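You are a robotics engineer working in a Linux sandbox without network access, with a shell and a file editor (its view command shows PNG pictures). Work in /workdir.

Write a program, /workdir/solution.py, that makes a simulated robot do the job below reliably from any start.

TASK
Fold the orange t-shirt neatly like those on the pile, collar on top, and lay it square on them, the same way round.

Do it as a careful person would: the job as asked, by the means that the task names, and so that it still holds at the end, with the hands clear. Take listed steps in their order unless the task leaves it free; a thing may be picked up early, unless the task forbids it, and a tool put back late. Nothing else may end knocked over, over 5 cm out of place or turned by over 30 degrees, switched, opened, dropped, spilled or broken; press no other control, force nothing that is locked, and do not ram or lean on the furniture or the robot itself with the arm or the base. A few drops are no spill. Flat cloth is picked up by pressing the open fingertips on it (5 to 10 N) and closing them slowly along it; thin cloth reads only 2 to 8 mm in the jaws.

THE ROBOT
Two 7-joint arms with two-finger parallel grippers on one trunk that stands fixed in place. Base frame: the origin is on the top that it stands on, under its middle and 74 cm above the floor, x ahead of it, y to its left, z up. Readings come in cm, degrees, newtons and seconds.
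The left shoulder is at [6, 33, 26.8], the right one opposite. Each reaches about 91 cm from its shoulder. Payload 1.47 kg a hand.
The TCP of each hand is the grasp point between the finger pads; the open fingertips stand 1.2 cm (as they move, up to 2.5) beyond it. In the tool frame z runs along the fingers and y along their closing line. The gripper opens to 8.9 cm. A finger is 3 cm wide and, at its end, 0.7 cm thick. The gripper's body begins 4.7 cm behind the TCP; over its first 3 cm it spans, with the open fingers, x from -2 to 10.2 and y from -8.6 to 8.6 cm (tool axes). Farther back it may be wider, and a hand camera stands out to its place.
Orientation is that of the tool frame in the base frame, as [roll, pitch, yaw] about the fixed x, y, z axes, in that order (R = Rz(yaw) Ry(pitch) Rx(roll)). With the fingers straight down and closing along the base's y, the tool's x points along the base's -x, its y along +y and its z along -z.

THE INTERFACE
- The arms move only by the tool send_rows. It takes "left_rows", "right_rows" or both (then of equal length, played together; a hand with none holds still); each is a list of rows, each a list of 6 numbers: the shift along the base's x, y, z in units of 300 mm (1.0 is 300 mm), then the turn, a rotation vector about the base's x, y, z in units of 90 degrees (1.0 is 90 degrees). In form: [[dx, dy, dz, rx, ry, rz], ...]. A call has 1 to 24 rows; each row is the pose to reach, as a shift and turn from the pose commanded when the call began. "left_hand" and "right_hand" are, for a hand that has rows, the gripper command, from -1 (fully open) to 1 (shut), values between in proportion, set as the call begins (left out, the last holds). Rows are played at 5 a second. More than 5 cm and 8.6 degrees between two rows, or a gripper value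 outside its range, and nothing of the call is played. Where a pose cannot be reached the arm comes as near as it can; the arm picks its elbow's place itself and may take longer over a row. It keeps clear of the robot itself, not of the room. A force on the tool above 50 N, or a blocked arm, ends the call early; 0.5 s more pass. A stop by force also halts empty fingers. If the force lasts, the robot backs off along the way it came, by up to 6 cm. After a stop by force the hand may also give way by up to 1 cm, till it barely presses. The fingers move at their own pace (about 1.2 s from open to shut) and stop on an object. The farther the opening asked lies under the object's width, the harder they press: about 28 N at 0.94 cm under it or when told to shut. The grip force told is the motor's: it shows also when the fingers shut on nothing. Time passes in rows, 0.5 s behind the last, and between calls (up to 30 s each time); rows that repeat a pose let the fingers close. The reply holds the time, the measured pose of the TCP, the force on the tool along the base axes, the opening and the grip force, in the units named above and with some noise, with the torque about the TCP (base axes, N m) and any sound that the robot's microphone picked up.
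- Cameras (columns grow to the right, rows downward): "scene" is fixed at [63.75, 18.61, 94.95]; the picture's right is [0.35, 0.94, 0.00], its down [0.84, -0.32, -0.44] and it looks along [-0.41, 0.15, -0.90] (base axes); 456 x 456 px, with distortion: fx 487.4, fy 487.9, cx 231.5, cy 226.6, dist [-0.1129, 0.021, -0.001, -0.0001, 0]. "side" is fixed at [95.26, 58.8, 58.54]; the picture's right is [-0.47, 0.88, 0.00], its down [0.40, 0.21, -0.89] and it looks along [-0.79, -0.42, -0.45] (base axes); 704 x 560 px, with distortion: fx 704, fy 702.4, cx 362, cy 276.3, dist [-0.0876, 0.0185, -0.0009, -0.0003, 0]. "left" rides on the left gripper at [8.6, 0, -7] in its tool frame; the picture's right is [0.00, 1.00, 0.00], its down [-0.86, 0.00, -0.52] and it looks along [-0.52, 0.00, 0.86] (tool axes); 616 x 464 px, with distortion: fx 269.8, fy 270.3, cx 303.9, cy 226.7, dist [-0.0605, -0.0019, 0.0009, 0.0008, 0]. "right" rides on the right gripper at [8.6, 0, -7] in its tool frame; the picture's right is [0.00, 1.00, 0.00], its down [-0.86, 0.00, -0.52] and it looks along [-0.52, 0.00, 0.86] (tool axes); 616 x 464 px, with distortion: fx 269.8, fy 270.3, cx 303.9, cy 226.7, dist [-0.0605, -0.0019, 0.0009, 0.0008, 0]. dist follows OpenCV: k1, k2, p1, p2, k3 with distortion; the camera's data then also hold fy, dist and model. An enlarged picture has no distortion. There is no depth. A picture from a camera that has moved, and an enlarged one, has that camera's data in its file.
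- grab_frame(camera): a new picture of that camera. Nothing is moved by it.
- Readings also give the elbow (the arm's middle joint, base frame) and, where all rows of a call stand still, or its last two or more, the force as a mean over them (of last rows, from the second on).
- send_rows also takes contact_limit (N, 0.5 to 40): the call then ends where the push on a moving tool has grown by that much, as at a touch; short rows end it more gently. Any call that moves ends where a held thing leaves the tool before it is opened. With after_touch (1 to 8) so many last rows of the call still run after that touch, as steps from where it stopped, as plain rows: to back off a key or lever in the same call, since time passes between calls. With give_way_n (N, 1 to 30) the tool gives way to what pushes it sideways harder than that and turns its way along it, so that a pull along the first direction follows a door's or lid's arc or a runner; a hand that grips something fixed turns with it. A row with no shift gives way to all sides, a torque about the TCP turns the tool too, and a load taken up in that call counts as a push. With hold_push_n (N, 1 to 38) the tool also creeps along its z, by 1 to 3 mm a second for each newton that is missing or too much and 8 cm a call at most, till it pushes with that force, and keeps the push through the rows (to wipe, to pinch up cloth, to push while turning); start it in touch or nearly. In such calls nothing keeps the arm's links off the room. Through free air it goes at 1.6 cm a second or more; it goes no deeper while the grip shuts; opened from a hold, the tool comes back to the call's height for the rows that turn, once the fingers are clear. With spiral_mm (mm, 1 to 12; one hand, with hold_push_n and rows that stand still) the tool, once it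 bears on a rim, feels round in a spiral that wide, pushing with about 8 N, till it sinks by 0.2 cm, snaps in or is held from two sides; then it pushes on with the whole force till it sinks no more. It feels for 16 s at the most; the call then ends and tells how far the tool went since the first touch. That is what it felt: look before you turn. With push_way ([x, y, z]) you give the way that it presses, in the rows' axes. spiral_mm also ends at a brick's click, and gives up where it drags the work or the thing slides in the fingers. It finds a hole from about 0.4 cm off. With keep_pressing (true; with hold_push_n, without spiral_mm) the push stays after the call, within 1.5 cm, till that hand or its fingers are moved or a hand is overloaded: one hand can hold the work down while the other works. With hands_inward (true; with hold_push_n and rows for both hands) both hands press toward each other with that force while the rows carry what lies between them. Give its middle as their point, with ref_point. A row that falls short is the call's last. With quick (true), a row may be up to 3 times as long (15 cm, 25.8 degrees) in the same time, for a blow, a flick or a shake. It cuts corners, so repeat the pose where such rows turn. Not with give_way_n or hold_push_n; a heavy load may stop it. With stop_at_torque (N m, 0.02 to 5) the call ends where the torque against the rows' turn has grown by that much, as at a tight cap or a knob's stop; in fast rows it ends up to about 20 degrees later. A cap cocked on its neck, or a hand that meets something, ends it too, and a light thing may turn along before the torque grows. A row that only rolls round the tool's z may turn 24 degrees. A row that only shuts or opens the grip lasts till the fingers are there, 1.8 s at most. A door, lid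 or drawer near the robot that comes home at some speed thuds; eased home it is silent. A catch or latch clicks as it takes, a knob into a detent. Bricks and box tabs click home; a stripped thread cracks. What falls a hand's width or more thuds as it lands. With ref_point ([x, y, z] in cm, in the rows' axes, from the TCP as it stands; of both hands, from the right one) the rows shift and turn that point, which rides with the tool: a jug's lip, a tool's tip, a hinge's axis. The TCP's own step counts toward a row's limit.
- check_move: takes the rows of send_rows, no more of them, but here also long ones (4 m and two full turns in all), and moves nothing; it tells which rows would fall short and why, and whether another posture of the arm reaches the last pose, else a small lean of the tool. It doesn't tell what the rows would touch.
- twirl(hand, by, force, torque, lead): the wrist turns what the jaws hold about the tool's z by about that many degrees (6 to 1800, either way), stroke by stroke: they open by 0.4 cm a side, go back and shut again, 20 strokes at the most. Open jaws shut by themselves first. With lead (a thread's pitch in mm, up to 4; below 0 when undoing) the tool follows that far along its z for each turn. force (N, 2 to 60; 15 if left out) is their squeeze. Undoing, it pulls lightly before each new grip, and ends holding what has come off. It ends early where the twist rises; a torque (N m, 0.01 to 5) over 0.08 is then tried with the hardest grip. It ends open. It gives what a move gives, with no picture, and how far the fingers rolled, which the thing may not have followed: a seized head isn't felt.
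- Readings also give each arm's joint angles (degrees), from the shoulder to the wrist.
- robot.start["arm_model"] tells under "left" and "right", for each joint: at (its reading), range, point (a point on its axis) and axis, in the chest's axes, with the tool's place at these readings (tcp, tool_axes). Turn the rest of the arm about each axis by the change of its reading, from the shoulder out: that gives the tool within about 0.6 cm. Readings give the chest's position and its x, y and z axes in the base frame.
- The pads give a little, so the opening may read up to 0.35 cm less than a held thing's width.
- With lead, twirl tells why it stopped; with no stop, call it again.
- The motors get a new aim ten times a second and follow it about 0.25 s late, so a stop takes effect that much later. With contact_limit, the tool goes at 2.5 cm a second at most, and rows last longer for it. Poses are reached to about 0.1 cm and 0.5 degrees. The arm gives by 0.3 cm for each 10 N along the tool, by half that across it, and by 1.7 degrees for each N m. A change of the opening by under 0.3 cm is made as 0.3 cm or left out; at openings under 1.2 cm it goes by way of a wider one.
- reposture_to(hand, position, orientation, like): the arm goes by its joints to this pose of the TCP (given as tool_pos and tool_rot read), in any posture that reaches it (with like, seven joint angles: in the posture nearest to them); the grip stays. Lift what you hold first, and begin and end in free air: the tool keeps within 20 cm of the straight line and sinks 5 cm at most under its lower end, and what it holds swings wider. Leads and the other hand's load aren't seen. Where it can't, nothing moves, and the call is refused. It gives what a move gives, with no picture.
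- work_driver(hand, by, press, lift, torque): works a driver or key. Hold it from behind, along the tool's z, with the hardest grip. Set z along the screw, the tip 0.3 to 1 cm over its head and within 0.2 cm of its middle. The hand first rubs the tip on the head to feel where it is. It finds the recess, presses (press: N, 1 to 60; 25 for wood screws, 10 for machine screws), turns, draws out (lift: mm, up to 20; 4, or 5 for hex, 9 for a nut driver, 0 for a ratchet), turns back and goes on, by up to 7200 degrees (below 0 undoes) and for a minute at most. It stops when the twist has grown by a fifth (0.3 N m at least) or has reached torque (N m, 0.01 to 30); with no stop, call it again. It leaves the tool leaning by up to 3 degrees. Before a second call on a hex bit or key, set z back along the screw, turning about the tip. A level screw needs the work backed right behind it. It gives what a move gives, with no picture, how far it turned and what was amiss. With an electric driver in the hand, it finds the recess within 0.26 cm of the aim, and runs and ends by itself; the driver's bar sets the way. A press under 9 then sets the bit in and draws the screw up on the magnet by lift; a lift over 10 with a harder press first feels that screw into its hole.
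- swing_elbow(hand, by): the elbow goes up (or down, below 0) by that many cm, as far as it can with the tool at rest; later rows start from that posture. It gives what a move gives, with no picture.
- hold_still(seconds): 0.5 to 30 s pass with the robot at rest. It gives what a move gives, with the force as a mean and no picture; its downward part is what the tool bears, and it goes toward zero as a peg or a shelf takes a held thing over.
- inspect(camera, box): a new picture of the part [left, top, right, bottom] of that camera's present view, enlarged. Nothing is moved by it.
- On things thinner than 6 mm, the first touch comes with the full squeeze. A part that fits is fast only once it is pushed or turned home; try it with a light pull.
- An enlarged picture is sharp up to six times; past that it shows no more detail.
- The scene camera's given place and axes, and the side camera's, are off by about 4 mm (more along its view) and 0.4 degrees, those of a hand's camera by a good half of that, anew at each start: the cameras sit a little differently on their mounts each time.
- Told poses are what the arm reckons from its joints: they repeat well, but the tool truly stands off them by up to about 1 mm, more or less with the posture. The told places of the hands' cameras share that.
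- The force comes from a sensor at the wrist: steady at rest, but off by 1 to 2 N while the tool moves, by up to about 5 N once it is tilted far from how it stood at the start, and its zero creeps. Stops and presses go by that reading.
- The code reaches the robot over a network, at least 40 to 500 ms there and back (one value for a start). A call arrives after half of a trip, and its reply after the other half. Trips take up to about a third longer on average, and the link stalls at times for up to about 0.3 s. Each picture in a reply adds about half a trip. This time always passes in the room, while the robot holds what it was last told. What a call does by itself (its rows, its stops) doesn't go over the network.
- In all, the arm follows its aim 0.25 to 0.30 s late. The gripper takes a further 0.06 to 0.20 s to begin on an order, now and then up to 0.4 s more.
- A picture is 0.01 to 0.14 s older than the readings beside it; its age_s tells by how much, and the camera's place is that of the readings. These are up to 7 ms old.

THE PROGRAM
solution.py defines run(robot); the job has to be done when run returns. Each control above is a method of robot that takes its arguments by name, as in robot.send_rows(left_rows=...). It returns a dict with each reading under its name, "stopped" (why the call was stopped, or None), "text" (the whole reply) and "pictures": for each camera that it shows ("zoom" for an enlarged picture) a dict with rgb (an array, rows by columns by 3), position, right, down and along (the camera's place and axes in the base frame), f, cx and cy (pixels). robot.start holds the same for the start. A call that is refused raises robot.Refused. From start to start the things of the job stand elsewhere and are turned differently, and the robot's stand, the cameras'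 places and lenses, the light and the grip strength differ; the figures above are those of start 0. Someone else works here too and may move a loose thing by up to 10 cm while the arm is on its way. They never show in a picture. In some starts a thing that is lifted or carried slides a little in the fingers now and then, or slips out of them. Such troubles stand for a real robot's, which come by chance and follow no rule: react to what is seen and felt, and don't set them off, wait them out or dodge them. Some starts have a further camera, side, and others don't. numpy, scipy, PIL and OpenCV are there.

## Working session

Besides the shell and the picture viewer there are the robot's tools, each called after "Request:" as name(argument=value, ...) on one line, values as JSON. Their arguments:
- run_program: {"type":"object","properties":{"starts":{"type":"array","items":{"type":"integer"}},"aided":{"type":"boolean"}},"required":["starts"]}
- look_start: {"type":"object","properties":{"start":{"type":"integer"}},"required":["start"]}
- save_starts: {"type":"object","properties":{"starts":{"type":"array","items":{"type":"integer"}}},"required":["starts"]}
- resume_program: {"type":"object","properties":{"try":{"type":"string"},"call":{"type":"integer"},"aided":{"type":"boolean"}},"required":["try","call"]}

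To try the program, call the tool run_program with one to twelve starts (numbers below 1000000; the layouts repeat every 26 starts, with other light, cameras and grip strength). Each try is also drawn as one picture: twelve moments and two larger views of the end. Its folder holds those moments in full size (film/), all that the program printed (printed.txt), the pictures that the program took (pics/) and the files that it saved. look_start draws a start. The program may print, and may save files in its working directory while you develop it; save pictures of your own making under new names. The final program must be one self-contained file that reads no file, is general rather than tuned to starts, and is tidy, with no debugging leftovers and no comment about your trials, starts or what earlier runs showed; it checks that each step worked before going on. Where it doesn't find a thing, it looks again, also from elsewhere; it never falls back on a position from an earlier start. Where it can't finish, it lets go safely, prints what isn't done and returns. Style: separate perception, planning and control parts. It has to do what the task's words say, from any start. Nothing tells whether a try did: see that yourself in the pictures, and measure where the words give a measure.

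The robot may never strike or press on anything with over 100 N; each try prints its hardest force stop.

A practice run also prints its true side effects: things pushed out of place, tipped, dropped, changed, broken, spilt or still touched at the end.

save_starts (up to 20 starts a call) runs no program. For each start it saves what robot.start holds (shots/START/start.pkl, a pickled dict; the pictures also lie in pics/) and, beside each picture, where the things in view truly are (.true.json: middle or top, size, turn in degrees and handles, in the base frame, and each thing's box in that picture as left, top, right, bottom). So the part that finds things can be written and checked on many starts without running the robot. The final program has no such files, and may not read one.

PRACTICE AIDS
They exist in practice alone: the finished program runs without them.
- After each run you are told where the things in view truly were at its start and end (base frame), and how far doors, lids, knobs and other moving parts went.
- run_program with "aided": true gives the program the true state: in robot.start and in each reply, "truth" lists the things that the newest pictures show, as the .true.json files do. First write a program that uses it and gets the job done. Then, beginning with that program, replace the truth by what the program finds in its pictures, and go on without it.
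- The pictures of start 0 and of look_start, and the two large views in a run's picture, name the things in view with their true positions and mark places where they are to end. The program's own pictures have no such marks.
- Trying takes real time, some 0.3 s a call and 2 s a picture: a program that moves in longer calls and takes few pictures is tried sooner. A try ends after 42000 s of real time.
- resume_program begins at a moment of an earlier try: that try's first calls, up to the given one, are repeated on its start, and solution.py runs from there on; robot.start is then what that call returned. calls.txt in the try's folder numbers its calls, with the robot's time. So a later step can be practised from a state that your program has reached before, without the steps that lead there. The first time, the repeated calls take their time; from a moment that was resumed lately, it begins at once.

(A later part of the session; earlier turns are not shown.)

```bash
cd /workdir; cat src/e_job.py
```

```text
# ------------------------------------------------------------------------------------------------- the job

PARKED = vec(41, 0)
MOST_OVERHANG, MOST_BULGE = 2.5, 1.5
PUSH_HEIGHT = 0.35

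# Where the shirt is gripped, and how far apart such grips are when the cloth between them is straight.
HEM_INSET, SHOULDER_OUTSET, STRIP_INSET = 10.6, 7.0, 5.7
SLEEVE_TO_SLEEVE, SLEEVE_TO_HEM, SHOULDER_TO_HEM = 60.0, 56.2, 62.3

# The right hand takes the strip leaning as it must over the pile, so that it does not twist the cloth on the way.
# Its pinch is thus unlike the left hand's, which the trims make up for.
STRIP_LEAN, STRIP_STRETCH, LAYING_PITCH = 42.0, 1.6, 22.0
PINCH_YAW_TRIM, LAYING_YAW_TRIM, LAYING_SIDE_TRIM = -0.6, 2.0, -0.45


class Job:
    def __init__(self, robot):
        self.hands = Hands(robot)
        self.left, self.right = (self.hands.arms[hand] for hand in HANDS)
        self.pile = self.home = None
        self.undone = ["the shirt is not folded on the pile"]

    def do(self):
        heap = self.fetch_pile()
        sleeve_yaw = self.take_sleeves(heap)
        hem_yaw = self.spread_hem(sleeve_yaw)
        self.spread_shoulder(hem_yaw, sleeve_yaw)
        self.tuck_sides()
        self.lay_on_pile(self.take_strip())
        self.return_pile(self.square_up())

    def let_go(self):
        """Lower what is held over the bench, open both hands and lift them clear."""
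        hands = self.hands
        holding = {hand: hands.aim[hand] for hand in HANDS if hands.holds(hand)}
        with suppress(Trouble):
            if holding:
                back = min(0, 20 - max(pose[0] for pose in holding.values()))
                hands.move(({hand: shifted(pose, back, 0, min(0, 14 - pose[2])) for hand, pose in holding.items()}, 4))
        with suppress(Trouble):
            hands.release(HANDS)
            hands.move(({hand: shifted(pose, z=max(0, 28 - pose[2])) for hand, pose in hands.aim.items()}, 8))

    # Looking and gripping

    def find(self, hand, finder, views):
        """Apply a finder to the hand's picture, looking again from the other views while it fails."""
        for view in views:
            with suppress(Trouble):
                return finder(self.hands.look(hand))
            self.hands.move(({hand: view}, 10))
        return finder(self.hands.look(hand))

    def find_nearby(self, hand, finder):
        """The same, with other views a little beside and above the present one."""
        aim = self.hands.aim[hand]
        return self.find(hand, finder, [shifted(aim, 3, -3, 4), shifted(aim, 2, 3, -3)])

    def survey(self, finder, v):
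        """Apply a finder to a view from high above the bench, then to views from around that place along it."""
        self.hands.move(({"left": self.left.view(vec(11, 60), 58, 8), "right": self.right.pose(PARKED, 36, 100)}, 12))
        return self.find("left", finder, [self.left.view(vec(u, v + offset), 55, 8)
                                          for u, offset in ((20, 0), (21, 8), (19, -5))])

    def pinch(self, hand, grip, opening, thickness=0.2):
        """Pinch the shirt; tells whether the hand holds it."""
        arm = self.hands.arms[hand]
        yaw = arm.grip_yaw(grip)
        height = self.pile.under_fingers(grip.point, yaw, opening) + thickness
        self.hands.pinch(hand, arm.touching(grip.point, height, yaw, opening), opening)
        return self.hands.holds(hand)

    def take(self, hand, finder, least=0.0):
        """Find a grip and pinch it, if possible `least` thick; tells the yaw that points its ridge along the bench."""
        view = self.hands.aim[hand]
        for opening, wanted in ((5, least), (6, least), (7, 0)):
            grip = self.find_nearby(hand, finder)
            if self.pinch(hand, grip, opening) and self.hands.opening(hand) >= wanted:
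                return 90 + wrap(self.hands.aim[hand][3] - grip.ridge)
            self.hands.release([hand], ({hand: view}, 10))
        raise Trouble("the cloth could not be pinched")

    # The pile

    def push_pile(self, distance, turn):
        """Push one of the pile's long sides with the left hand's open fingers, if they get down beside it."""
        hands, side, pile = self.hands, -np.sign(distance), self.pile
        along = float(np.clip(300 * np.radians(turn) / distance, -9.5, 9.5))

        def beside(moved, gap, z):
            point = moved.point(along, side * (moved.width / 2 + FINGER_WIDTH / 2 + gap))
            return {"left": self.left.touching(point, z, moved.yaw + 90, OPEN, 16 if side < 0 else 0)}

        hands.move((beside(pile, 2.1, 14), 12), (beside(pile, 2.1, PILE_HEIGHT + 1), 5), openings={"left": OPEN})
        if hands.feel(beside(pile, 2.1, PUSH_HEIGHT)):
            hands.move((beside(pile, 2.1, 14), 8))
            return
        arc = [pushed(pile, distance * share, turn * share) for share in (0, 0.25, 0.5, 0.75, 1)]
        self.pile = arc[-1]
        hands.move(*[(beside(moved, 0, PUSH_HEIGHT), 2.2) for moved in arc],
                   (beside(self.pile, 2.1, PUSH_HEIGHT), 3), (beside(self.pile, 2.1, 14), 8))

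    def fetch_pile(self):
        """Slide the pile to where both hands reach it, with the heap's sleeve out of its way; tells the heap."""
        self.pile = self.home = self.survey(find_pile, 70)
        heap = self.survey(find_heap, 30)
        for _ in range(4):
            if well_placed(self.pile, self.right, slack=1.7):
                return heap
            push = plan_fetch(self.pile, self.right)
            if pushed(self.pile, *push).clearance(heap.tip) < 1.5:
                heap = self.lay_sleeve_aside(heap)
            self.push_pile(*push)
            self.pile = self.survey(lambda picture: track_pile(picture, self.pile), 62)
        raise Trouble("the pile could not be brought within reach")

    def return_pile(self, fit):
        """Slide the pile back to where it was, following it by the shirt that covers it with this fit."""
        for _ in range(4):
            distance, turn = plan_return(self.pile, self.home)
            if abs(distance) < 2.5:
                return
            self.push_pile(distance, turn)
            collar, fold, near, far = self.look_at_fit().overhangs - fit.overhangs
            self.pile = replace(self.pile, centre=self.pile.point((fold - collar) / 2, (far - near) / 2))
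        raise Trouble("the pile does not slide back")

    def look_at_fit(self):
        self.hands.move(({"left": self.left.view(self.pile.centre, 50, self.pile.yaw + 90, 14),
                          "right": self.right.pose(PARKED, 36, 100)}, 12))
        return self.find_nearby("left", lambda picture: find_fit(picture, self.pile))

    def pat_bulge(self, fit):
        """Pat the near side's bulge in with the left hand's fingers, a little too far since cloth springs back."""
        opening, outside, inside = 4.5, fit.side - fit.bulge - 1.5, fit.side + 1.3

        def beside(station, across, z=PILE_HEIGHT + 0.2):
            point = self.pile.point(station, across - FINGER_WIDTH / 2)
            return {"left": self.left.touching(point, z, self.pile.yaw + 90, opening)}

        def pat(station):
            return (beside(station, outside), 5), (beside(station, inside), 1.2), 2, (beside(station, outside), 2)

        first, second = np.clip(fit.station, -8, 8) + vec(3.5, -3.5)
        self.hands.move((beside(first, outside, 14), 12), *pat(first), *pat(second), (beside(second, outside, 14), 8),
                        openings={"left": opening})

    def square_up(self):
        """Check how the folded shirt lies and pat in what sticks out; tells its fit."""
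        fit = self.look_at_fit()
        for _ in range(2):
            if fit.bulge > 0.85 * MOST_BULGE:
                self.pat_bulge(fit)
                fit = self.look_at_fit()
        worst = np.abs(fit.overhangs).max()
        self.undone = [f"the shirt is {worst:.1f} cm off an edge of the pile"] if worst > MOST_OVERHANG else []
        if fit.bulge > MOST_BULGE:
            self.undone.append(f"a side of the shirt bulges by {fit.bulge:.1f} cm")
        return fit

    # Spreading and folding

    def take_loose_sleeve(self, heap):
        """Pinch the heap's loose sleeve with the left hand, after a second look from close by; tells the heap."""
        def finder(picture):
            return find_loose_sleeve(picture, heap.side)

        for opening in (6, 6, 7, 7):
            sighted = self.survey(finder, 30)
            self.hands.move(({"left": self.left.pose(sighted.point, 25, sighted.ridge)}, 12))
            grip = self.find_nearby("left", finder)
            if np.linalg.norm(grip.point - sighted.point) < 2.5 and self.pinch("left", grip, opening, 0.45):
                return replace(heap, middle=heap.middle + grip.point + SLEEVE_INSET * heading(grip.ridge) - heap.tip)
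            self.hands.release(["left"])
        raise Trouble("the sleeve could not be pinched")

    def lay_sleeve_aside(self, heap):
        """Draw the loose sleeve out toward the bench's front edge and leave it there."""
        heap = self.take_loose_sleeve(heap)
        place = heap.middle + 23 * heading(-7)
        self.hands.move(({"left": self.left.pose(place, 6, -10)}, 3), ({"left": self.left.pose(place, 3.5, -10)}, 3))
        self.hands.release(["left"], (self.hands.raised(["left"], 18), 10))
        return Heap(heap.middle, place + SLEEVE_INSET * heading(-10), -40)

    def take_sleeves(self, heap):
        """Lift one sleeve with the left hand, then take the other, which trails, with the right."""
        hands, middle = self.hands, self.take_loose_sleeve(heap).middle
        aloft = vec(min(middle[0] + 15, 26), middle[1] + 23)
        hands.move((hands.raised(["left"], 17), 7), ({"left": self.left.pose(aloft, 52, 70)}, 7),
                   ({"right": self.right.view(middle + vec(2, -4), 42, 100)}, 12))
        return self.take("right", find_trailing_sleeve)

    def spread_hem(self, sleeve_yaw):
        """Hang the shirt from its sleeves, lay it down hem first, and move the left hand to the hem."""
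        hands = self.hands

        def both(back, z):
            near = vec(32, 21) - back * heading(15)
            return {"left": self.left.pose(near + SLEEVE_TO_SLEEVE * heading(105), z, 105),
                    "right": self.right.pose(near, z, sleeve_yaw + 15, (min(0, 12 - back), 0))}

        hands.move((hands.raised(["right"], 20), 7), (both(0, 60), 7), 4, (both(4, 55), 4), (both(26, 36), 5),
                   (both(29, 14), 5))
        hands.release(["left"], ({"left": self.left.view(vec(24, 38), 40, 0)}, 12), opening=6.0)
        return self.take("left", lambda picture: find_hem(picture, HEM_INSET), least=TWO_LAYERS)

    def spread_shoulder(self, hem_yaw, sleeve_yaw):
        """Hang the shirt from hem and sleeve, lay it down, and move the right hand to the shoulder."""
        hands, cuff = self.hands, vec(35, 15)

        def both(u, z, slack=0.0):
            return {"left": self.left.pose(vec(u, cuff[1] + SLEEVE_TO_HEM - slack), z + 3, hem_yaw),
                    "right": self.right.pose(vec(u, cuff[1]), z, sleeve_yaw + 85, (min(0, u - 18) * 1.3, 0))}

        clear = {"left": shifted(hands.aim["left"], -3, 6, 17),
                 "right": self.right.pose(vec(8, 13), 30, sleeve_yaw + 25)}
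        hands.move((clear, 7), (both(12, 58, slack=3.2), 7), (both(12, 58), 2), 4, (both(5, 40), 6),
                   (both(9, 27), 4.5), (both(cuff[0], 4), 4))
        hands.release(["right"], ({"right": self.right.view(vec(17, 22), 38, 100)}, 12))
        self.take("right", lambda picture: find_shoulder(picture, SHOULDER_OUTSET, cuff))

    def tuck_sides(self):
        """Hang the shirt from one side fold; lower it backward, then forward, so that both sides lie under."""
        hands, reversal = self.hands, self.pile.width + 1.25
        rise = 0.45 * self.pile.surface(vec(15, 70))

        def both(u, z, taper=0.0, slack=0.0):
            lean, shoulder = min(0, u - 26) * 1.3, vec(u, 9.5)
            hem = shoulder + vec(-taper, SHOULDER_TO_HEM - slack)
            return {"left": self.left.pose(hem, max(z + rise, self.pile.under_fingers(hem, 90, 4.5) + 3.2), 90),
                    "right": self.right.pose(shoulder + vec(lean / 60, 0), z, 90, (lean, 0))}

        hands.move((both(22, 22, slack=2.3), 6), (both(26, 56.5), 7), 5, (both(24, reversal + 19.5), 4),
                   (both(4.5, reversal), 4))
        hands.move((both(19.5, reversal - 15, taper=0.5), 4), (both(reversal + 2, 3.3, taper=1.0), 3.5))
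        hands.release(HANDS, ({"left": self.left.view(vec(20, 54), 50, 90),
                               "right": self.right.view(vec(20, 27), 48, 90)}, 12), opening=4.5)

    def take_strip(self):
        """Pinch all layers of the strip near both ends of its cross fold; tells that fold."""
        hands = self.hands
        fold = self.find_nearby("right", lambda picture: find_cross_fold(picture, self.pile.length + 0.2))
        if abs(fold.width - self.pile.width) > 6:
            raise Trouble("the sides are not tucked under")
        yaw, reach = fold.yaw + 90 + PINCH_YAW_TRIM, fold.width / 2 - STRIP_INSET

        def touching(hand, across, lean):
            point = fold.middle + (across + lean / 25) * heading(yaw)
            return hands.arms[hand].touching(point, self.pile.under_fingers(point, yaw, OPEN) + 0.45, yaw, OPEN, lean)

        poses = {"left": touching("left", reach, 0), "right": touching("right", -reach, STRIP_LEAN)}
        approach = [({"left": shifted(poses["left"], 0, 8, 22), "right": shifted(poses["right"], 0, -8, 22)}, 12)]
        for least in (FOUR_LAYERS, 0.85 * FOUR_LAYERS, TWO_LAYERS):
            hands.pinch_layers(poses, approach)
            poses, approach = {hand: pose for hand, pose in poses.items() if hands.opening(hand) < least}, ()
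            if not poses:
                return fold
            hands.move(3, openings=dict.fromkeys(poses, OPEN))
        raise Trouble("the strip could not be pinched")

    def lay_on_pile(self, fold):
        """Lift the strip till it hangs double, and lower it onto the pile collar first."""
        hands, along = self.hands, heading(fold.yaw)
        left, right = (hands.aim[hand][:2] for hand in HANDS)
        middle, span = (left + right) / 2, np.linalg.norm(left - right) + STRIP_STRETCH
        shift = (middle - fold.middle) @ left_of(along) + LAYING_SIDE_TRIM

        def both(point, z, yaw):
            across = heading(yaw + 90)
            return {"left": self.left.pose(point + across * span / 2, z, yaw + 90),
                    "right": self.right.pose(point - across * span / 2, z, yaw + 90, STRIP_LEAN * across)}

        def over(station, height, pitch=0.0):
            poses = both(self.pile.point(station, shift), PILE_HEIGHT + height, self.pile.yaw + LAYING_YAW_TRIM)
            return {hand: hands.arms[hand].tipped(poses[hand], -pitch * heading(self.pile.yaw)) for hand in HANDS}

        drop = self.pile.length + 0.2 - OPEN / 2 + fingertip_reach(0)
        start, end = -self.pile.length / 2 - 0.6, self.pile.length / 2 - 2.4
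        high, turn = PILE_HEIGHT + drop + 2.5, self.pile.yaw - fold.yaw
        hands.move((both(middle - 4 * along, 15, fold.yaw), 4), (both(middle - 6 * along, 30, fold.yaw), 4),
                   (both(middle - 5 * along, high, fold.yaw), 4), 2)
        hands.move((both(vec(17, 47), high, fold.yaw + 0.25 * turn), 4),
                   (both(self.pile.point(start + 11, -4), high, fold.yaw + 0.75 * turn), 5),
                   (over(start, drop + 2.5), 3.5), 3)
        with suppress(Trouble):
            self.pile = track_pile(hands.look("left"), self.pile)
        hands.move((over(start, drop + 2.5), 3), (over(start + 1, drop - 1), 2.5),
                   (over(start + drop - 19.5, 19, LAYING_PITCH / 3), 3.5), (over(end - 5, 8, LAYING_PITCH), 3.5),
                   (over(end, 4.5, LAYING_PITCH), 2.5))
        hands.release(HANDS, ({"right": shifted(hands.aim["right"], 0, -25, 22)}, 12), opening=4.0)


def run(robot):
    job = Job(robot)
    try:
        job.do()
    except Trouble as trouble:
        job.let_go()
        job.undone.append(str(trouble))
    if job.home and np.linalg.norm(job.pile.centre - job.home.centre) > 5:
        job.undone.append("the pile is not back in its place")
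    print("Not done: " + "; ".join(job.undone) if job.undone else "The shirt lies folded on the pile.")
```

```bash
cd /workdir; cat src/b_perception.py; cat src/z_dev.py; cat dev/build.py
```

```text
# ---------------------------------------------------------------------------------------------- perception

MAP_CORNER, MAP_SIZE, MAP_CELL = vec(-36, -20), vec(84, 135), 0.25
PILE_HEIGHT, PILE_EDGE_HEIGHT = 3.9, 3.0
SLEEVE_INSET = 3.4


@dataclass(frozen=True)
class Pile:
    """The pile's top shirt. Its yaw is the azimuth from the collar to the folded end."""
    centre: np.ndarray
    yaw: float
    width: float
    length: float

    def point(self, along, across):
        return self.centre + heading(self.yaw) * along + heading(self.yaw + 90) * across

    def local(self, points):
        offsets = np.asarray(points)[..., :2] - self.centre
        return offsets @ heading(self.yaw), offsets @ heading(self.yaw + 90)

    def clearance(self, point):
        """How far the point lies outside the pile."""
        along, across = self.local(point)
        return max(abs(along) - self.length / 2, abs(across) - self.width / 2)

    def surface(self, point):
        """Height of whatever cloth would lie on at this point."""
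        return PILE_HEIGHT * float(np.clip(1.5 - self.clearance(point), 0, 1))

    def under_fingers(self, point, yaw, opening):
        """The highest such surface under the fingertips of an open hand."""
        return max(self.surface(point + x * heading(yaw) + y * heading(yaw + 90))
                   for x in (-1.2, 1.2) for y in (-opening / 2, opening / 2))


@dataclass(frozen=True)
class Heap:
    """The crumpled shirt, with the tip of a loose sleeve and the azimuth in which that tip lies farthest out."""
    middle: np.ndarray
    tip: np.ndarray
    side: float


@dataclass(frozen=True)
class Grip:
    """A place to pinch, and the azimuth of the ridge that the fingers are to raise there."""
    point: np.ndarray
    ridge: float


@dataclass(frozen=True)
class Line:
    point: np.ndarray
    direction: np.ndarray
    scatter: float

    @staticmethod
    def through(points):
        """Robust fit, directed from the first point to the last."""
        fit = cv2.fitLine(points.astype(np.float32), cv2.DIST_HUBER, 0.3, 0.01, 0.01).ravel().astype(float)
        direction = fit[:2] * (1 if fit[:2] @ (points[-1] - points[0]) >= 0 else -1)
        return Line(fit[2:], direction, float(np.std((points - fit[2:]) @ left_of(direction))))

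    def nearest(self, point):
        return self.point + self.direction * ((point - self.point) @ self.direction)


def project(picture, points):
    """Pixel positions of points; those out of view fall outside the picture."""
    rays = points @ BENCH_AXES.T - np.asarray(picture["position"])
    depth = np.maximum(rays @ np.asarray(picture["along"]), 1e-3)
    x, y = rays @ np.asarray(picture["right"]) / depth, rays @ np.asarray(picture["down"]) / depth
    radius2 = x * x + y * y
    k1, k2, p1, p2, k3 = picture["dist"]
    gain = 1 + radius2 * (k1 + radius2 * (k2 + radius2 * k3))
    column = picture["f"] * (x * gain + 2 * p1 * x * y + p2 * (radius2 + 2 * x * x)) + picture["cx"]
    row = picture["fy"] * (y * gain + 2 * p2 * x * y + p1 * (radius2 + 2 * y * y)) + picture["cy"]
    return [np.where(radius2 < 3, value, -99).astype(np.float32) for value in (column, row)]


class TopView:
    """A picture mapped onto a level plane, its cells sorted by their colour relative to the bench's."""

    def __init__(self, picture, z):
        u, v = np.meshgrid(*[np.arange(0, size, MAP_CELL) + corner for size, corner in zip(MAP_SIZE, MAP_CORNER)],
                           indexing="ij")
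        column, row = project(picture, np.stack([u, v, np.full_like(u, z)], -1))
        rows, columns = picture["rgb"].shape[:2]
        seen = (column > 1) & (column < columns - 2) & (row > 1) & (row < rows - 2)
        if seen.mean() < 0.05:
            raise Trouble("the bench is not in view")
        smooth = cv2.GaussianBlur(picture["rgb"].astype(np.float32), (0, 0), 0.8)
        colours = cv2.remap(smooth, column, row, cv2.INTER_LINEAR) + 1
        brightest = seen & (colours[..., 1] >= np.percentile(colours[seen, 1], 90))
        red, green, blue = cv2.split(colours / np.median(colours[brightest], 0))
        warmth = np.log(red / blue)
        self.orange = seen & (warmth > 0.55) & (red > 1.15 * green) & (red > 0.135)
        self.blue = seen & (warmth < -0.3) & (blue > 0.16)
        self.bare = seen & ~self.orange & ~self.blue & (green > 0.33)

    def shirt(self):
        return Outline.of(self.orange, self.bare | self.blue, "orange shirt")

    def pile(self):
        return Outline.of(self.blue, self.bare, "pile")


@dataclass(frozen=True)
class Outline:
    """A counter-clockwise contour with a point every MAP_CELL; `real` marks where nothing hides the edge."""
    points: np.ndarray
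    real: np.ndarray

    @staticmethod
    def of(mask, background, name):
        square = np.ones((3, 3), np.uint8)
        mask = cv2.dilate(cv2.erode(mask.astype(np.uint8), square), square, iterations=2)
        contours = cv2.findContours(mask, cv2.RETR_EXTERNAL, cv2.CHAIN_APPROX_NONE)[0]
        largest = max(contours, key=cv2.contourArea, default=None)
        if largest is None or cv2.contourArea(largest) * MAP_CELL ** 2 < 60:
            raise Trouble(f"the {name} is not in view")
        cells = largest[:, 0, ::-1].astype(np.float32)
        if cv2.contourArea(cells, oriented=True) < 0:
            cells = cells[::-1]
        cells = np.mean([np.roll(cells, shift, 0) for shift in (-1, 0, 1)], 0)
        arc = np.r_[0, np.cumsum(np.linalg.norm(np.diff(cells, axis=0), axis=1))]
        cells = np.stack([np.interp(np.arange(0, arc[-1]), arc, cells[:, k]) for k in (0, 1)], 1)
        beside_background = cv2.dilate(background.astype(np.uint8), np.ones((7, 7), np.uint8))
        return Outline(cells * MAP_CELL + MAP_CORNER, beside_background[tuple(np.round(cells).astype(int).T)] > 0)

    def area(self):
        return cv2.contourArea(self.points.astype(np.float32))

    def extreme(self, direction, among=True):
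        """Index of the point that lies farthest that way."""
        if not (self.real & among).any():
            raise Trouble("a corner of the shirt is hidden")
        return int(np.argmax(np.where(self.real & among, self.points @ direction, -np.inf)))

    def edge(self, index, start, stop):
        """Line through the stretch from `start` to `stop` cm past the index (before it, if negative)."""
        steps = np.linspace(start, stop, int(abs(stop - start) / MAP_CELL)) / MAP_CELL
        indices = (index + np.round(steps).astype(int)) % len(self.points)
        if self.real[indices].mean() < 0.7:
            raise Trouble("an edge of the shirt is hidden")
        return Line.through(self.points[indices[self.real[indices]]])

    def box_yaw(self, near):
        """Azimuth of that side of the tightest box which runs nearest to `near`."""
        angle = cv2.minAreaRect(self.points.astype(np.float32))[2]
        return near + (angle - near + 45) % 90 - 45


def find_pile(picture):
    """The pile, from a picture that shows all of it."""
    outline = TopView(picture, PILE_EDGE_HEIGHT).pile()
    (u, v), sizes, angle = cv2.minAreaRect(outline.points.astype(np.float32))
    pile = Pile(vec(u, v), angle + (0 if sizes[0] > sizes[1] else 90), min(sizes), max(sizes))
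    if outline.real.mean() < 0.85 or outline.area() < 0.85 * pile.width * pile.length or pile.width < 20:
        raise Trouble("the pile is not wholly in view")
    along, across = pile.local(outline.points)
    corners = np.abs(across) > pile.width / 2 - 3
    collar_ahead = along[corners].max() < -along[corners].min()
    return fit_pile(outline, replace(pile, yaw=wrap(pile.yaw + 180 * collar_ahead)), resize=True)


def track_pile(picture, pile):
    """The pile's present place, from a picture in which it may be partly hidden."""
    outline = TopView(picture, PILE_EDGE_HEIGHT).pile()
    guess = replace(pile, yaw=outline.box_yaw(pile.yaw))
    along, across = guess.local(outline.points)
    return fit_pile(outline, replace(guess, centre=guess.point(along.max() - pile.length / 2,
                                                               across.min() + pile.width / 2)))


def fit_pile(outline, pile, resize=False):
    """Refine the pile by its two long sides and its folded end."""
    points = outline.points[outline.real]
    for band in (2.5, 1.5, 1.0):
        along, across = pile.local(points)
        sides = [(np.abs(across - sign * pile.width / 2) < band) & (np.abs(along) < pile.length / 2 - 4)
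                 for sign in (-1, 1)]
        end = (np.abs(along - pile.length / 2) < band) & (np.abs(across) < pile.width / 2 - 2)
        sides = {sign: side for sign, side in zip((-1, 1), sides) if side.sum() * MAP_CELL > 10}
        if end.sum() * MAP_CELL < 8 or len(sides) < 1 + resize:
            raise Trouble("too little of the pile's edges shows")
        slopes = [np.polyfit(along[side], across[side], 1)[0] for side in sides.values()]
        slopes += [-np.polyfit(across[end], along[end], 1)[0]]
        weights = [side.sum() ** 2 for side in sides.values()] + [2 * end.sum() ** 2]
        pile = replace(pile, yaw=pile.yaw + np.degrees(np.average(slopes, weights=weights)))
        along, across = pile.local(points)
        if resize:
            pile = replace(pile, width=np.median(across[sides[1]]) - np.median(across[sides[-1]]),
                           length=np.median(along[end]) - along.min())
        sideways = np.mean([np.median(across[side]) - sign * pile.width / 2 for sign, side in sides.items()])
        pile = replace(pile, centre=pile.point(np.median(along[end]) - pile.length / 2, sideways))
    return pile


def find_heap(picture):
    """The heap. Its loose sleeve is the lobe that stands out from its longest chord."""
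    outline = TopView(picture, 1.5).shirt()
    if outline.real.mean() < 0.8:
        raise Trouble("the heap is not wholly in view")
    points = outline.points
    distances = np.linalg.norm(points[:, None] - points[None], axis=2)
    first, second = points[list(np.unravel_index(distances.argmax(), distances.shape))]
    heights = (points - first) @ left_of(unit(second - first))
    side = wrap(azimuth(second - first) + (90 if heights.max() > -heights.min() else -90) - 15)
    return Heap(points.mean(0), points[outline.extreme(heading(side))], side)


def find_loose_sleeve(picture, side):
    """A grip on the top edge of the sleeve whose tip lies farthest out on that side."""
    outline = TopView(picture, 1.5).shirt()
    corner = outline.extreme(heading(side))
    top = outline.edge(corner, -1.5, -9)
    point = top.nearest(outline.points[corner]) + SLEEVE_INSET * top.direction - 0.2 * left_of(top.direction)
    return Grip(point, azimuth(-top.direction) + 5)


def find_trailing_sleeve(picture):
    """A grip on the top edge of the sleeve that stays on the bench while the other one is held up."""
    outline = TopView(picture, 0.5).shirt()
    corner = outline.extreme(heading(-135))
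    cuff, top = outline.edge(corner, 1.5, 11), outline.edge(corner, -1.5, -8)
    angle = wrap(azimuth(top.direction) - azimuth(cuff.direction))
    if not 55 < angle < 130 or max(cuff.scatter, top.scatter) > 0.7:
        raise Trouble("no cuff lies at the shirt's near end")
    point = top.nearest(outline.points[corner]) + 5.3 * top.direction - 0.9 * left_of(top.direction)
    return Grip(point, azimuth(top.direction) - 8)


def find_hem(picture, inset):
    """A grip on the hem, `inset` from its corner nearest the bench's front edge."""
    outline = TopView(picture, 0.5).shirt()
    corner = outline.extreme(heading(-30))
    hem = outline.edge(corner, 2, 18)
    if abs(wrap(azimuth(hem.direction) - 105)) > 35 or hem.scatter > 0.8:
        raise Trouble("the hem does not lie straight")
    point = hem.nearest(outline.points[corner]) + inset * hem.direction + 2.3 * left_of(hem.direction)
    return Grip(point, azimuth(hem.direction) - 90)


def find_shoulder(picture, outset, cuff):
    """A grip on the shoulder seam, `outset` from the collar, which is sought a sleeve's length behind the cuff."""
    outline = TopView(picture, 0.5).shirt()
    corner = outline.extreme(heading(-115), among=np.abs(cuff[0] - outline.points[:, 0] - 28) < 3.5)
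    seam = min((outline.edge(corner, start, start + 10) for start in (3, 6)), key=lambda line: line.scatter)
    if abs(azimuth(seam.direction)) > 35 or seam.scatter > 0.6:
        raise Trouble("the shoulder does not lie straight")
    point = seam.nearest(outline.points[corner]) + outset * seam.direction + 2.1 * left_of(seam.direction)
    return Grip(point, azimuth(seam.direction) + 77)


@dataclass(frozen=True)
class CrossFold:
    """Where the strip, the shirt with both sides tucked under, is to be folded across."""
    middle: np.ndarray
    yaw: float
    width: float


def find_cross_fold(picture, distance):
    """The cross fold at that distance from the collar; its yaw is the azimuth from the collar to the hem."""
    outline = TopView(picture, 1.0).shirt()
    points, yaw = outline.points[outline.real], outline.box_yaw(90)
    for _ in range(2):
        along, across = points @ heading(yaw), points @ heading(yaw + 90)
        body = np.abs(along - along.min() - 28) < 18
        halves = across < across.mean(), across > across.mean()
        if min((body & half).sum() for half in halves) * MAP_CELL < 20:
            raise Trouble("the strip is not wholly in view")
        axis = yaw
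        yaw += np.degrees(np.mean([np.polyfit(along[body & half], across[body & half], 1)[0] for half in halves]))
    station = np.mean([along[half].min() for half in halves]) + distance
    sides = [across[half & (np.abs(along - station) < 3)] for half in halves]
    if min(map(len, sides)) < 5:
        raise Trouble("an edge of the strip is hidden")
    front, back = map(np.median, sides)
    return CrossFold(heading(axis) * station + heading(axis + 90) * (front + back) / 2, yaw, back - front)


@dataclass(frozen=True)
class Fit:
    """How the folded shirt lies on the pile, in the pile's own axes."""
    overhangs: np.ndarray  # past the pile's collar end, folded end, near side and far side
    side: float  # the line of the near side's straight part
    bulge: float  # how far that side stands out from the line at most
    station: float  # where it does so


def find_fit(picture, pile):
    outline = TopView(picture, PILE_HEIGHT + 1.7).shirt()
    along, across = pile.local(outline.points)
    near = (across < 0) & (np.abs(along) < pile.length / 2 - 3.5)
    if outline.real.mean() < 0.85 or not near.any():
        raise Trouble("the folded shirt is not wholly in view")
    reach = vec(-along.min(), along.max(), -across.min(), across.max())
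    side = np.percentile(across[near], 70)
    return Fit(reach - np.repeat([pile.length, pile.width], 2) / 2, side, side - across[near].min(),
               along[near][across[near].argmin()])




# ======== development harness
import time, traceback, sys
KEYS = {}
VARIANTS = {}
_t0 = time.time(); _T = {}
def log(*a):
    with open('log.txt', 'a') as f: print(*a, file=f)
def _r(x): return np.round(np.asarray(x, float), 1).tolist()
def _truth(rep):
    for t in rep.get('truth', []) or []:
        _T['shirt' if 'orange' in t['name'] else 'top' if t['centre'][2] > 2 else 'low'] = t
def _who():
    f = sys._getframe(); n = []
    while f:
        if isinstance(f.f_locals.get('self'), (Job, Hands)) and f.f_code.co_name[0] != '_' and f.f_code.co_name not in ('do', 'move'): n.append(f.f_code.co_name)
        f = f.f_back
    return '/'.join(n[::-1])
def take(s, what): pass
_send, _look = Hands._send, Hands.look
def _dsend(s, **a):
    stop = _send(s, **a); hands = [h for h in HANDS if h + '_rows' in a]
    if 1:
        L = s.readings; what = _who(); take(s, what)
        f = lambda h: f"{h[0]} {_r(s.measured(h)[:3])} L{np.linalg.norm(s.measured(h)[4:]):.0f} F{_r(s.force(h))} w{s.opening(h)} el{(BENCH_AXES.T@L[h+'_elbow'])[0]:.0f} j7 {L[h+'_joint angles'][6]:.0f}".replace(', ', ',')
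        log(f"t={L['time_s']} {what} | " + ' | '.join(f(h) for h in hands), stop[:150])
    return stop
def _dlook(s, camera):
    p = _look(s, camera); _truth(s.readings); take(s, p); t = _T.get('shirt'); o = ''
    if t: o += f" own {_r(np.array(t['own_corners'])@BENCH_AXES)} neck {_r(np.array(t['neck'])@BENCH_AXES)} top {t['top_z']} size {t.get('size')}"
    for n in ('top', 'low'):
        if n in _T: o += f" {n} {_r((np.array(_T[n]['centre'])@BENCH_AXES)[:2])} {_T[n]['yaw']-45:.0f}"
    if camera in HANDS: log('   look', camera, o.replace(', ', ','))
    return p
Hands._send, Hands.look = _dsend, _dlook
def _peek(s, c):
    if c in HANDS or c in _cams: s.hands.look(c)
_cams = []
_ts = Job.take_strip
def _dts(s): _peek(s, 'left'); return _ts(s)
Job.take_strip = _dts
_ov = Job.look_at_fit
def _dov(s): log(f"PILE {_r(s.pile.centre)} {s.pile.yaw:.1f}"); return _ov(s)
Job.look_at_fit = _dov
def _show(x):
    if isinstance(x, CrossFold): return f"Fold {_r(x.middle)} yaw {x.yaw:.1f} width {x.width:.1f}"
    if isinstance(x, Heap): return f"Heap {_r(x.middle)} tip {_r(x.tip)} side {x.side:.0f}"
    if isinstance(x, Pile): return f"Pile {_r(x.centre)} {x.yaw:.1f} {x.width:.1f}x{x.length:.1f}"
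    if isinstance(x, Grip): return f"Grip {_r(x.point)} {x.ridge:.0f}"
    if isinstance(x, tuple): return ' '.join(map(_show, x))
    return str(_r(x)) if isinstance(x, (np.ndarray, float)) else str(x)
def _wrapf(n, f):
    def g(*a, **k):
        try: x = f(*a, **k)
        except Trouble as e: log('   >', n, 'FAILED', e); raise
        try: log('   >', n, _show(x))
        except Exception: log('   >', n, '?')
        return x
    return g
for _n in list(globals()):
    if _n.startswith(('find_', 'track_', 'plan_', 'overhangs')): globals()[_n] = _wrapf(_n, globals()[_n])
_run = run
def run(robot):
    _cams.extend(robot.start['pictures'])
    if KEYS:
        k = min(KEYS, key=lambda s: np.linalg.norm(np.array(KEYS[s]) - robot.start['left_tool_pos'])); globals().update(VARIANTS.get(k, {})); log('variant', k)
    try: _run(robot)
    except Exception: log(traceback.format_exc()); traceback.print_exc()
    log('real', round(time.time() - _t0))
_rows0 = Hands._rows
def _drows(s, hands, legs):
    rows = _rows0(s, hands, legs)
    for h in hands:
        y = [s.aim[h][3]] + [r[h][3] for r in rows]
        if np.ptp(y) > 150 and s.opening(h) < 1: log('   !! big turn', h, _r(y))
    return rows
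Hands._rows = _drows

import pickle,glob,sys,os
s=''.join(open(f).read() for f in sorted(glob.glob('/workdir/src/[a-y]_*.py')))
if sys.argv[1:]!=['final']:
    V=eval(open('/workdir/dev/variants.py').read())
    KE={k:list(pickle.load(open(f'/workdir/shots/{k}/start.pkl','rb'))['left_tool_pos']) for k in V}
    s+=open('/workdir/src/z_dev.py').read().replace('KEYS = {}',f'KEYS = {KE}').replace('VARIANTS = {}',f'VARIANTS = {V}')
open('/workdir/solution.py','w').write(s); compile(s,'s','exec'); print(len(s.split('\n')),'lines')
```

```bash
cd /workdir; ls runs/026_*; ls runs/026_start7298/film runs/026_start7298/pics; cat dev/fin2.py; cat dev/tiles.py; cat dev/kin.py; ls dev
```

```text
runs/026_start10417:
calls.txt
film
film.png
pics
printed.txt
solution.py

runs/026_start2092:
calls.txt
film
film.png
pics
printed.txt
solution.py

runs/026_start4180:
calls.txt
film
film.png
pics
printed.txt
solution.py

runs/026_start5224:
calls.txt
film
film.png
pics
printed.txt
solution.py

runs/026_start7298:
calls.txt
film
film.png
pics
printed.txt
solution.py
runs/026_start7298/film:
00_0s.png
01_13s.png
02_19s.png
03_32s.png
04_43s.png
05_56s.png
06_61s.png
07_75s.png
08_90s.png
09_105s.png
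10_112s.png
11_125s.png

runs/026_start7298/pics:
000_left.json
000_left.png
000_right.json
000_right.png
000_scene.json
000_scene.png
000_side.json
000_side.png
003_left.json
003_left.png
005_left.json
005_left.png
012_left.json
012_left.png
014_left.json
014_left.png
016_left.json
016_left.png
022_right.json
022_right.png
031_left.json
031_left.png
041_right.json
041_right.png
050_right.json
050_right.png
058_left.json
058_left.png
063_left.json
063_left.png
068_left.json
068_left.png
074_left.json
074_left.png
# ortho view of the last left picture in the pile's true end frame: fin2.py round start:x,y,turn ...
import sys; sys.path.insert(0,'dev')
from pt import *
def view(d,x,y,t,S=10,z=5.6,idx=-1):
    f=sorted(glob.glob(f'{d}/pics/*_left.png'))[idx]; p=geo.load(f[:-4])
    P=Pile((BENCH_AXES.T@vec(x,y,0))[:2],t-45,27.3,35.2)
    a,c=np.meshgrid(np.arange(-25,25,1/S),np.arange(-21,21,1/S),indexing='ij')
    pts=P.centre+a[...,None]*heading(P.yaw)+c[...,None]*heading(P.yaw+90)
    col,row=project(p,np.concatenate([pts,np.full(a.shape+(1,),z)],-1)); im=cv2.remap(p['rgb'],col,row,cv2.INTER_CUBIC)
    im=np.clip(im.astype(float)*215/np.percentile(im[...,0],97),0,255).astype(np.uint8)[:,:,::-1].copy()
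    for g,cl in((0,(255,80,0)),(2.5,(0,0,255))): cv2.rectangle(im,(int((21-13.65-g)*S),int((25-17.6-g)*S)),(int((21+13.65+g)*S),int((25+17.6+g)*S)),cl,1)
    print(d,'overhangs collar,fold,near,far',tr(lambda:r(find_overhangs(p,P))))
    cv2.putText(im,d[5:],(4,14),0,.5,(0,0,0),1); return im
I=[]
for a in sys.argv[2:]:
    k,v=a.split(':'); I.append(view(f'runs/{sys.argv[1]}_start{k}',*map(float,v.split(','))))
n=4 if len(I) in(4,7,8) else 3
while len(I)%n: I.append(I[0]*0)
cv2.imwrite('out/a.png',np.vstack([np.hstack(I[i:i+n]) for i in range(0,len(I),n)]))
# pictures side by side: tiles.py columns width files...
import sys,cv2,numpy as np
n,w=int(sys.argv[1]),int(sys.argv[2]); I=[]
for f in sys.argv[3:]:
    im=cv2.imread(f); im=cv2.resize(im,(w,int(w*im.shape[0]/im.shape[1])),interpolation=cv2.INTER_CUBIC); cv2.putText(im,f.split('/')[1][9:]+' '+f.split('/')[-1][:-4],(4,14),0,.5,(0,0,255),1); I.append(im)
h=max(i.shape[0] for i in I); I=[np.vstack([i,np.zeros((h-i.shape[0],w,3),np.uint8)]) for i in I]
while len(I)%n: I.append(I[0]*0)
cv2.imwrite('out/a.png',np.vstack([np.hstack(I[i:i+n]) for i in range(0,len(I),n)]))
import numpy as np,pickle
from scipy.spatial.transform import Rotation as Rot
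def rod(a,t):
    K=np.array([[0,-a[2],a[1]],[a[2],0,-a[0]],[-a[1],a[0],0]]); return np.eye(3)+np.sin(t)*K+(1-np.cos(t))*K@K
class Arm:
    def __init__(s,start,h):
        m=start['arm_model'][h]; s.c=np.array(start['chest position']); s.at=np.radians(m['at']); s.rng=np.radians(m['range'])
        s.pt=np.array(m['point'])+s.c; s.ax=np.array(m['axis']); s.ax/=np.linalg.norm(s.ax,axis=1)[:,None]
        s.tcp=np.array(m['tcp'])+s.c; s.R=Rot.from_matrix(np.array(m['tool_axes']).T).as_matrix(); s.side=1 if h=='left' else -1
    def fk(s,q):
        R=np.eye(3); t=np.zeros(3); P=[];A=[]
        for i in range(7):
            p=R@s.pt[i]+t; a=R@s.ax[i]; P.append(p);A.append(a)
            Q=rod(a,q[i]-s.at[i]); R=Q@R; t=Q@(t-p)+p
        return R@s.tcp+t,R@s.R,np.array(P),np.array(A)
    def ik(s,p,R,q,rest=None,n=60):
        q=q.copy()
        for _ in range(n):
            x,Q,P,A=s.fk(q); e=np.r_[p-x,20*Rot.from_matrix(R@Q.T).as_rotvec()]
            J=np.vstack([np.cross(A,x-P).T,20*A.T])
            Ji=J.T@np.linalg.inv(J@J.T+1.0*np.eye(6)); d=Ji@e
            if rest is not None and _<n-8: d+=(np.eye(7)-Ji@J)@(0.2*(rest-q)*np.array([.3,.3,1,.3,.5,.3,.1]))
            d*=min(1,0.35/np.abs(d).max()); q=np.clip(q+d,s.rng[:,0]+.02,s.rng[:,1]-.02)
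        x,Q,P,A=s.fk(q)
        return q,np.linalg.norm(p-x),np.degrees(np.linalg.norm(Rot.from_matrix(R@Q.T).as_rotvec())),P
body1.py
body2.py
brief.py
build.py
build6.py
bulge.py
cat.py
cloth.py
col.py
e1.py
e2.py
e3.py
e6.py
fin.py
fin2.py
gap.py
geo.py
heap.pk
hems.py
hm.py
jit.py
k1.py
kin.py
last.py
lib0.py
lib1.py
lrun.py
m.py
mkheap.py
mock0.py
mont.py
need.py
o1.py
ortho.py
pre.py
pt.py
reach.py
regress.py
res.py
res2.py
seq.py
sol_r24_final.py
sol_r6.py
stage.py
strip.py
strip2.py
summ.py
t1.py
t2.py
t3.py
t4.py
test_clear.py
tiles.py
v1.py
v2.py
variants.py
world.py
```

```bash
cd /workdir; python3 dev/build.py final; cat runs/026_start7298/printed.txt runs/026_start10417/printed.txt; python3 dev/tiles.py 2 600 runs/026_start7298/film/11_*.png runs/026_start10417/film/11_*.png $(ls runs/026_start7298/pics/*_left.png | tail -1) $(ls runs/026_start10417/pics/*_left.png | tail -1); cat runs/026_start4180/calls.txt | cut -c1-220 | tail -15; cat runs/026_start4180/printed.txt
```

```text
952 lines
The shirt lies folded on the pile.
The shirt lies folded on the pile.
17 30.3 s send_rows
18 30.4 s grab_frame
19 32.1 s send_rows
20 32.2 s grab_frame
21 33.6 s send_rows
22 33.7 s grab_frame
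23 35.2 s send_rows
24 36.1 s send_rows
25 39.0 s send_rows
26 42.8 s send_rows
27 42.9 s grab_frame
28 44.4 s send_rows
29 47.2 s send_rows
30 50.3 s send_rows
31 51.9 s send_rows
Not done: the shirt is not folded on the pile; a move ended early (out of reach); the pile is not back in its place
```

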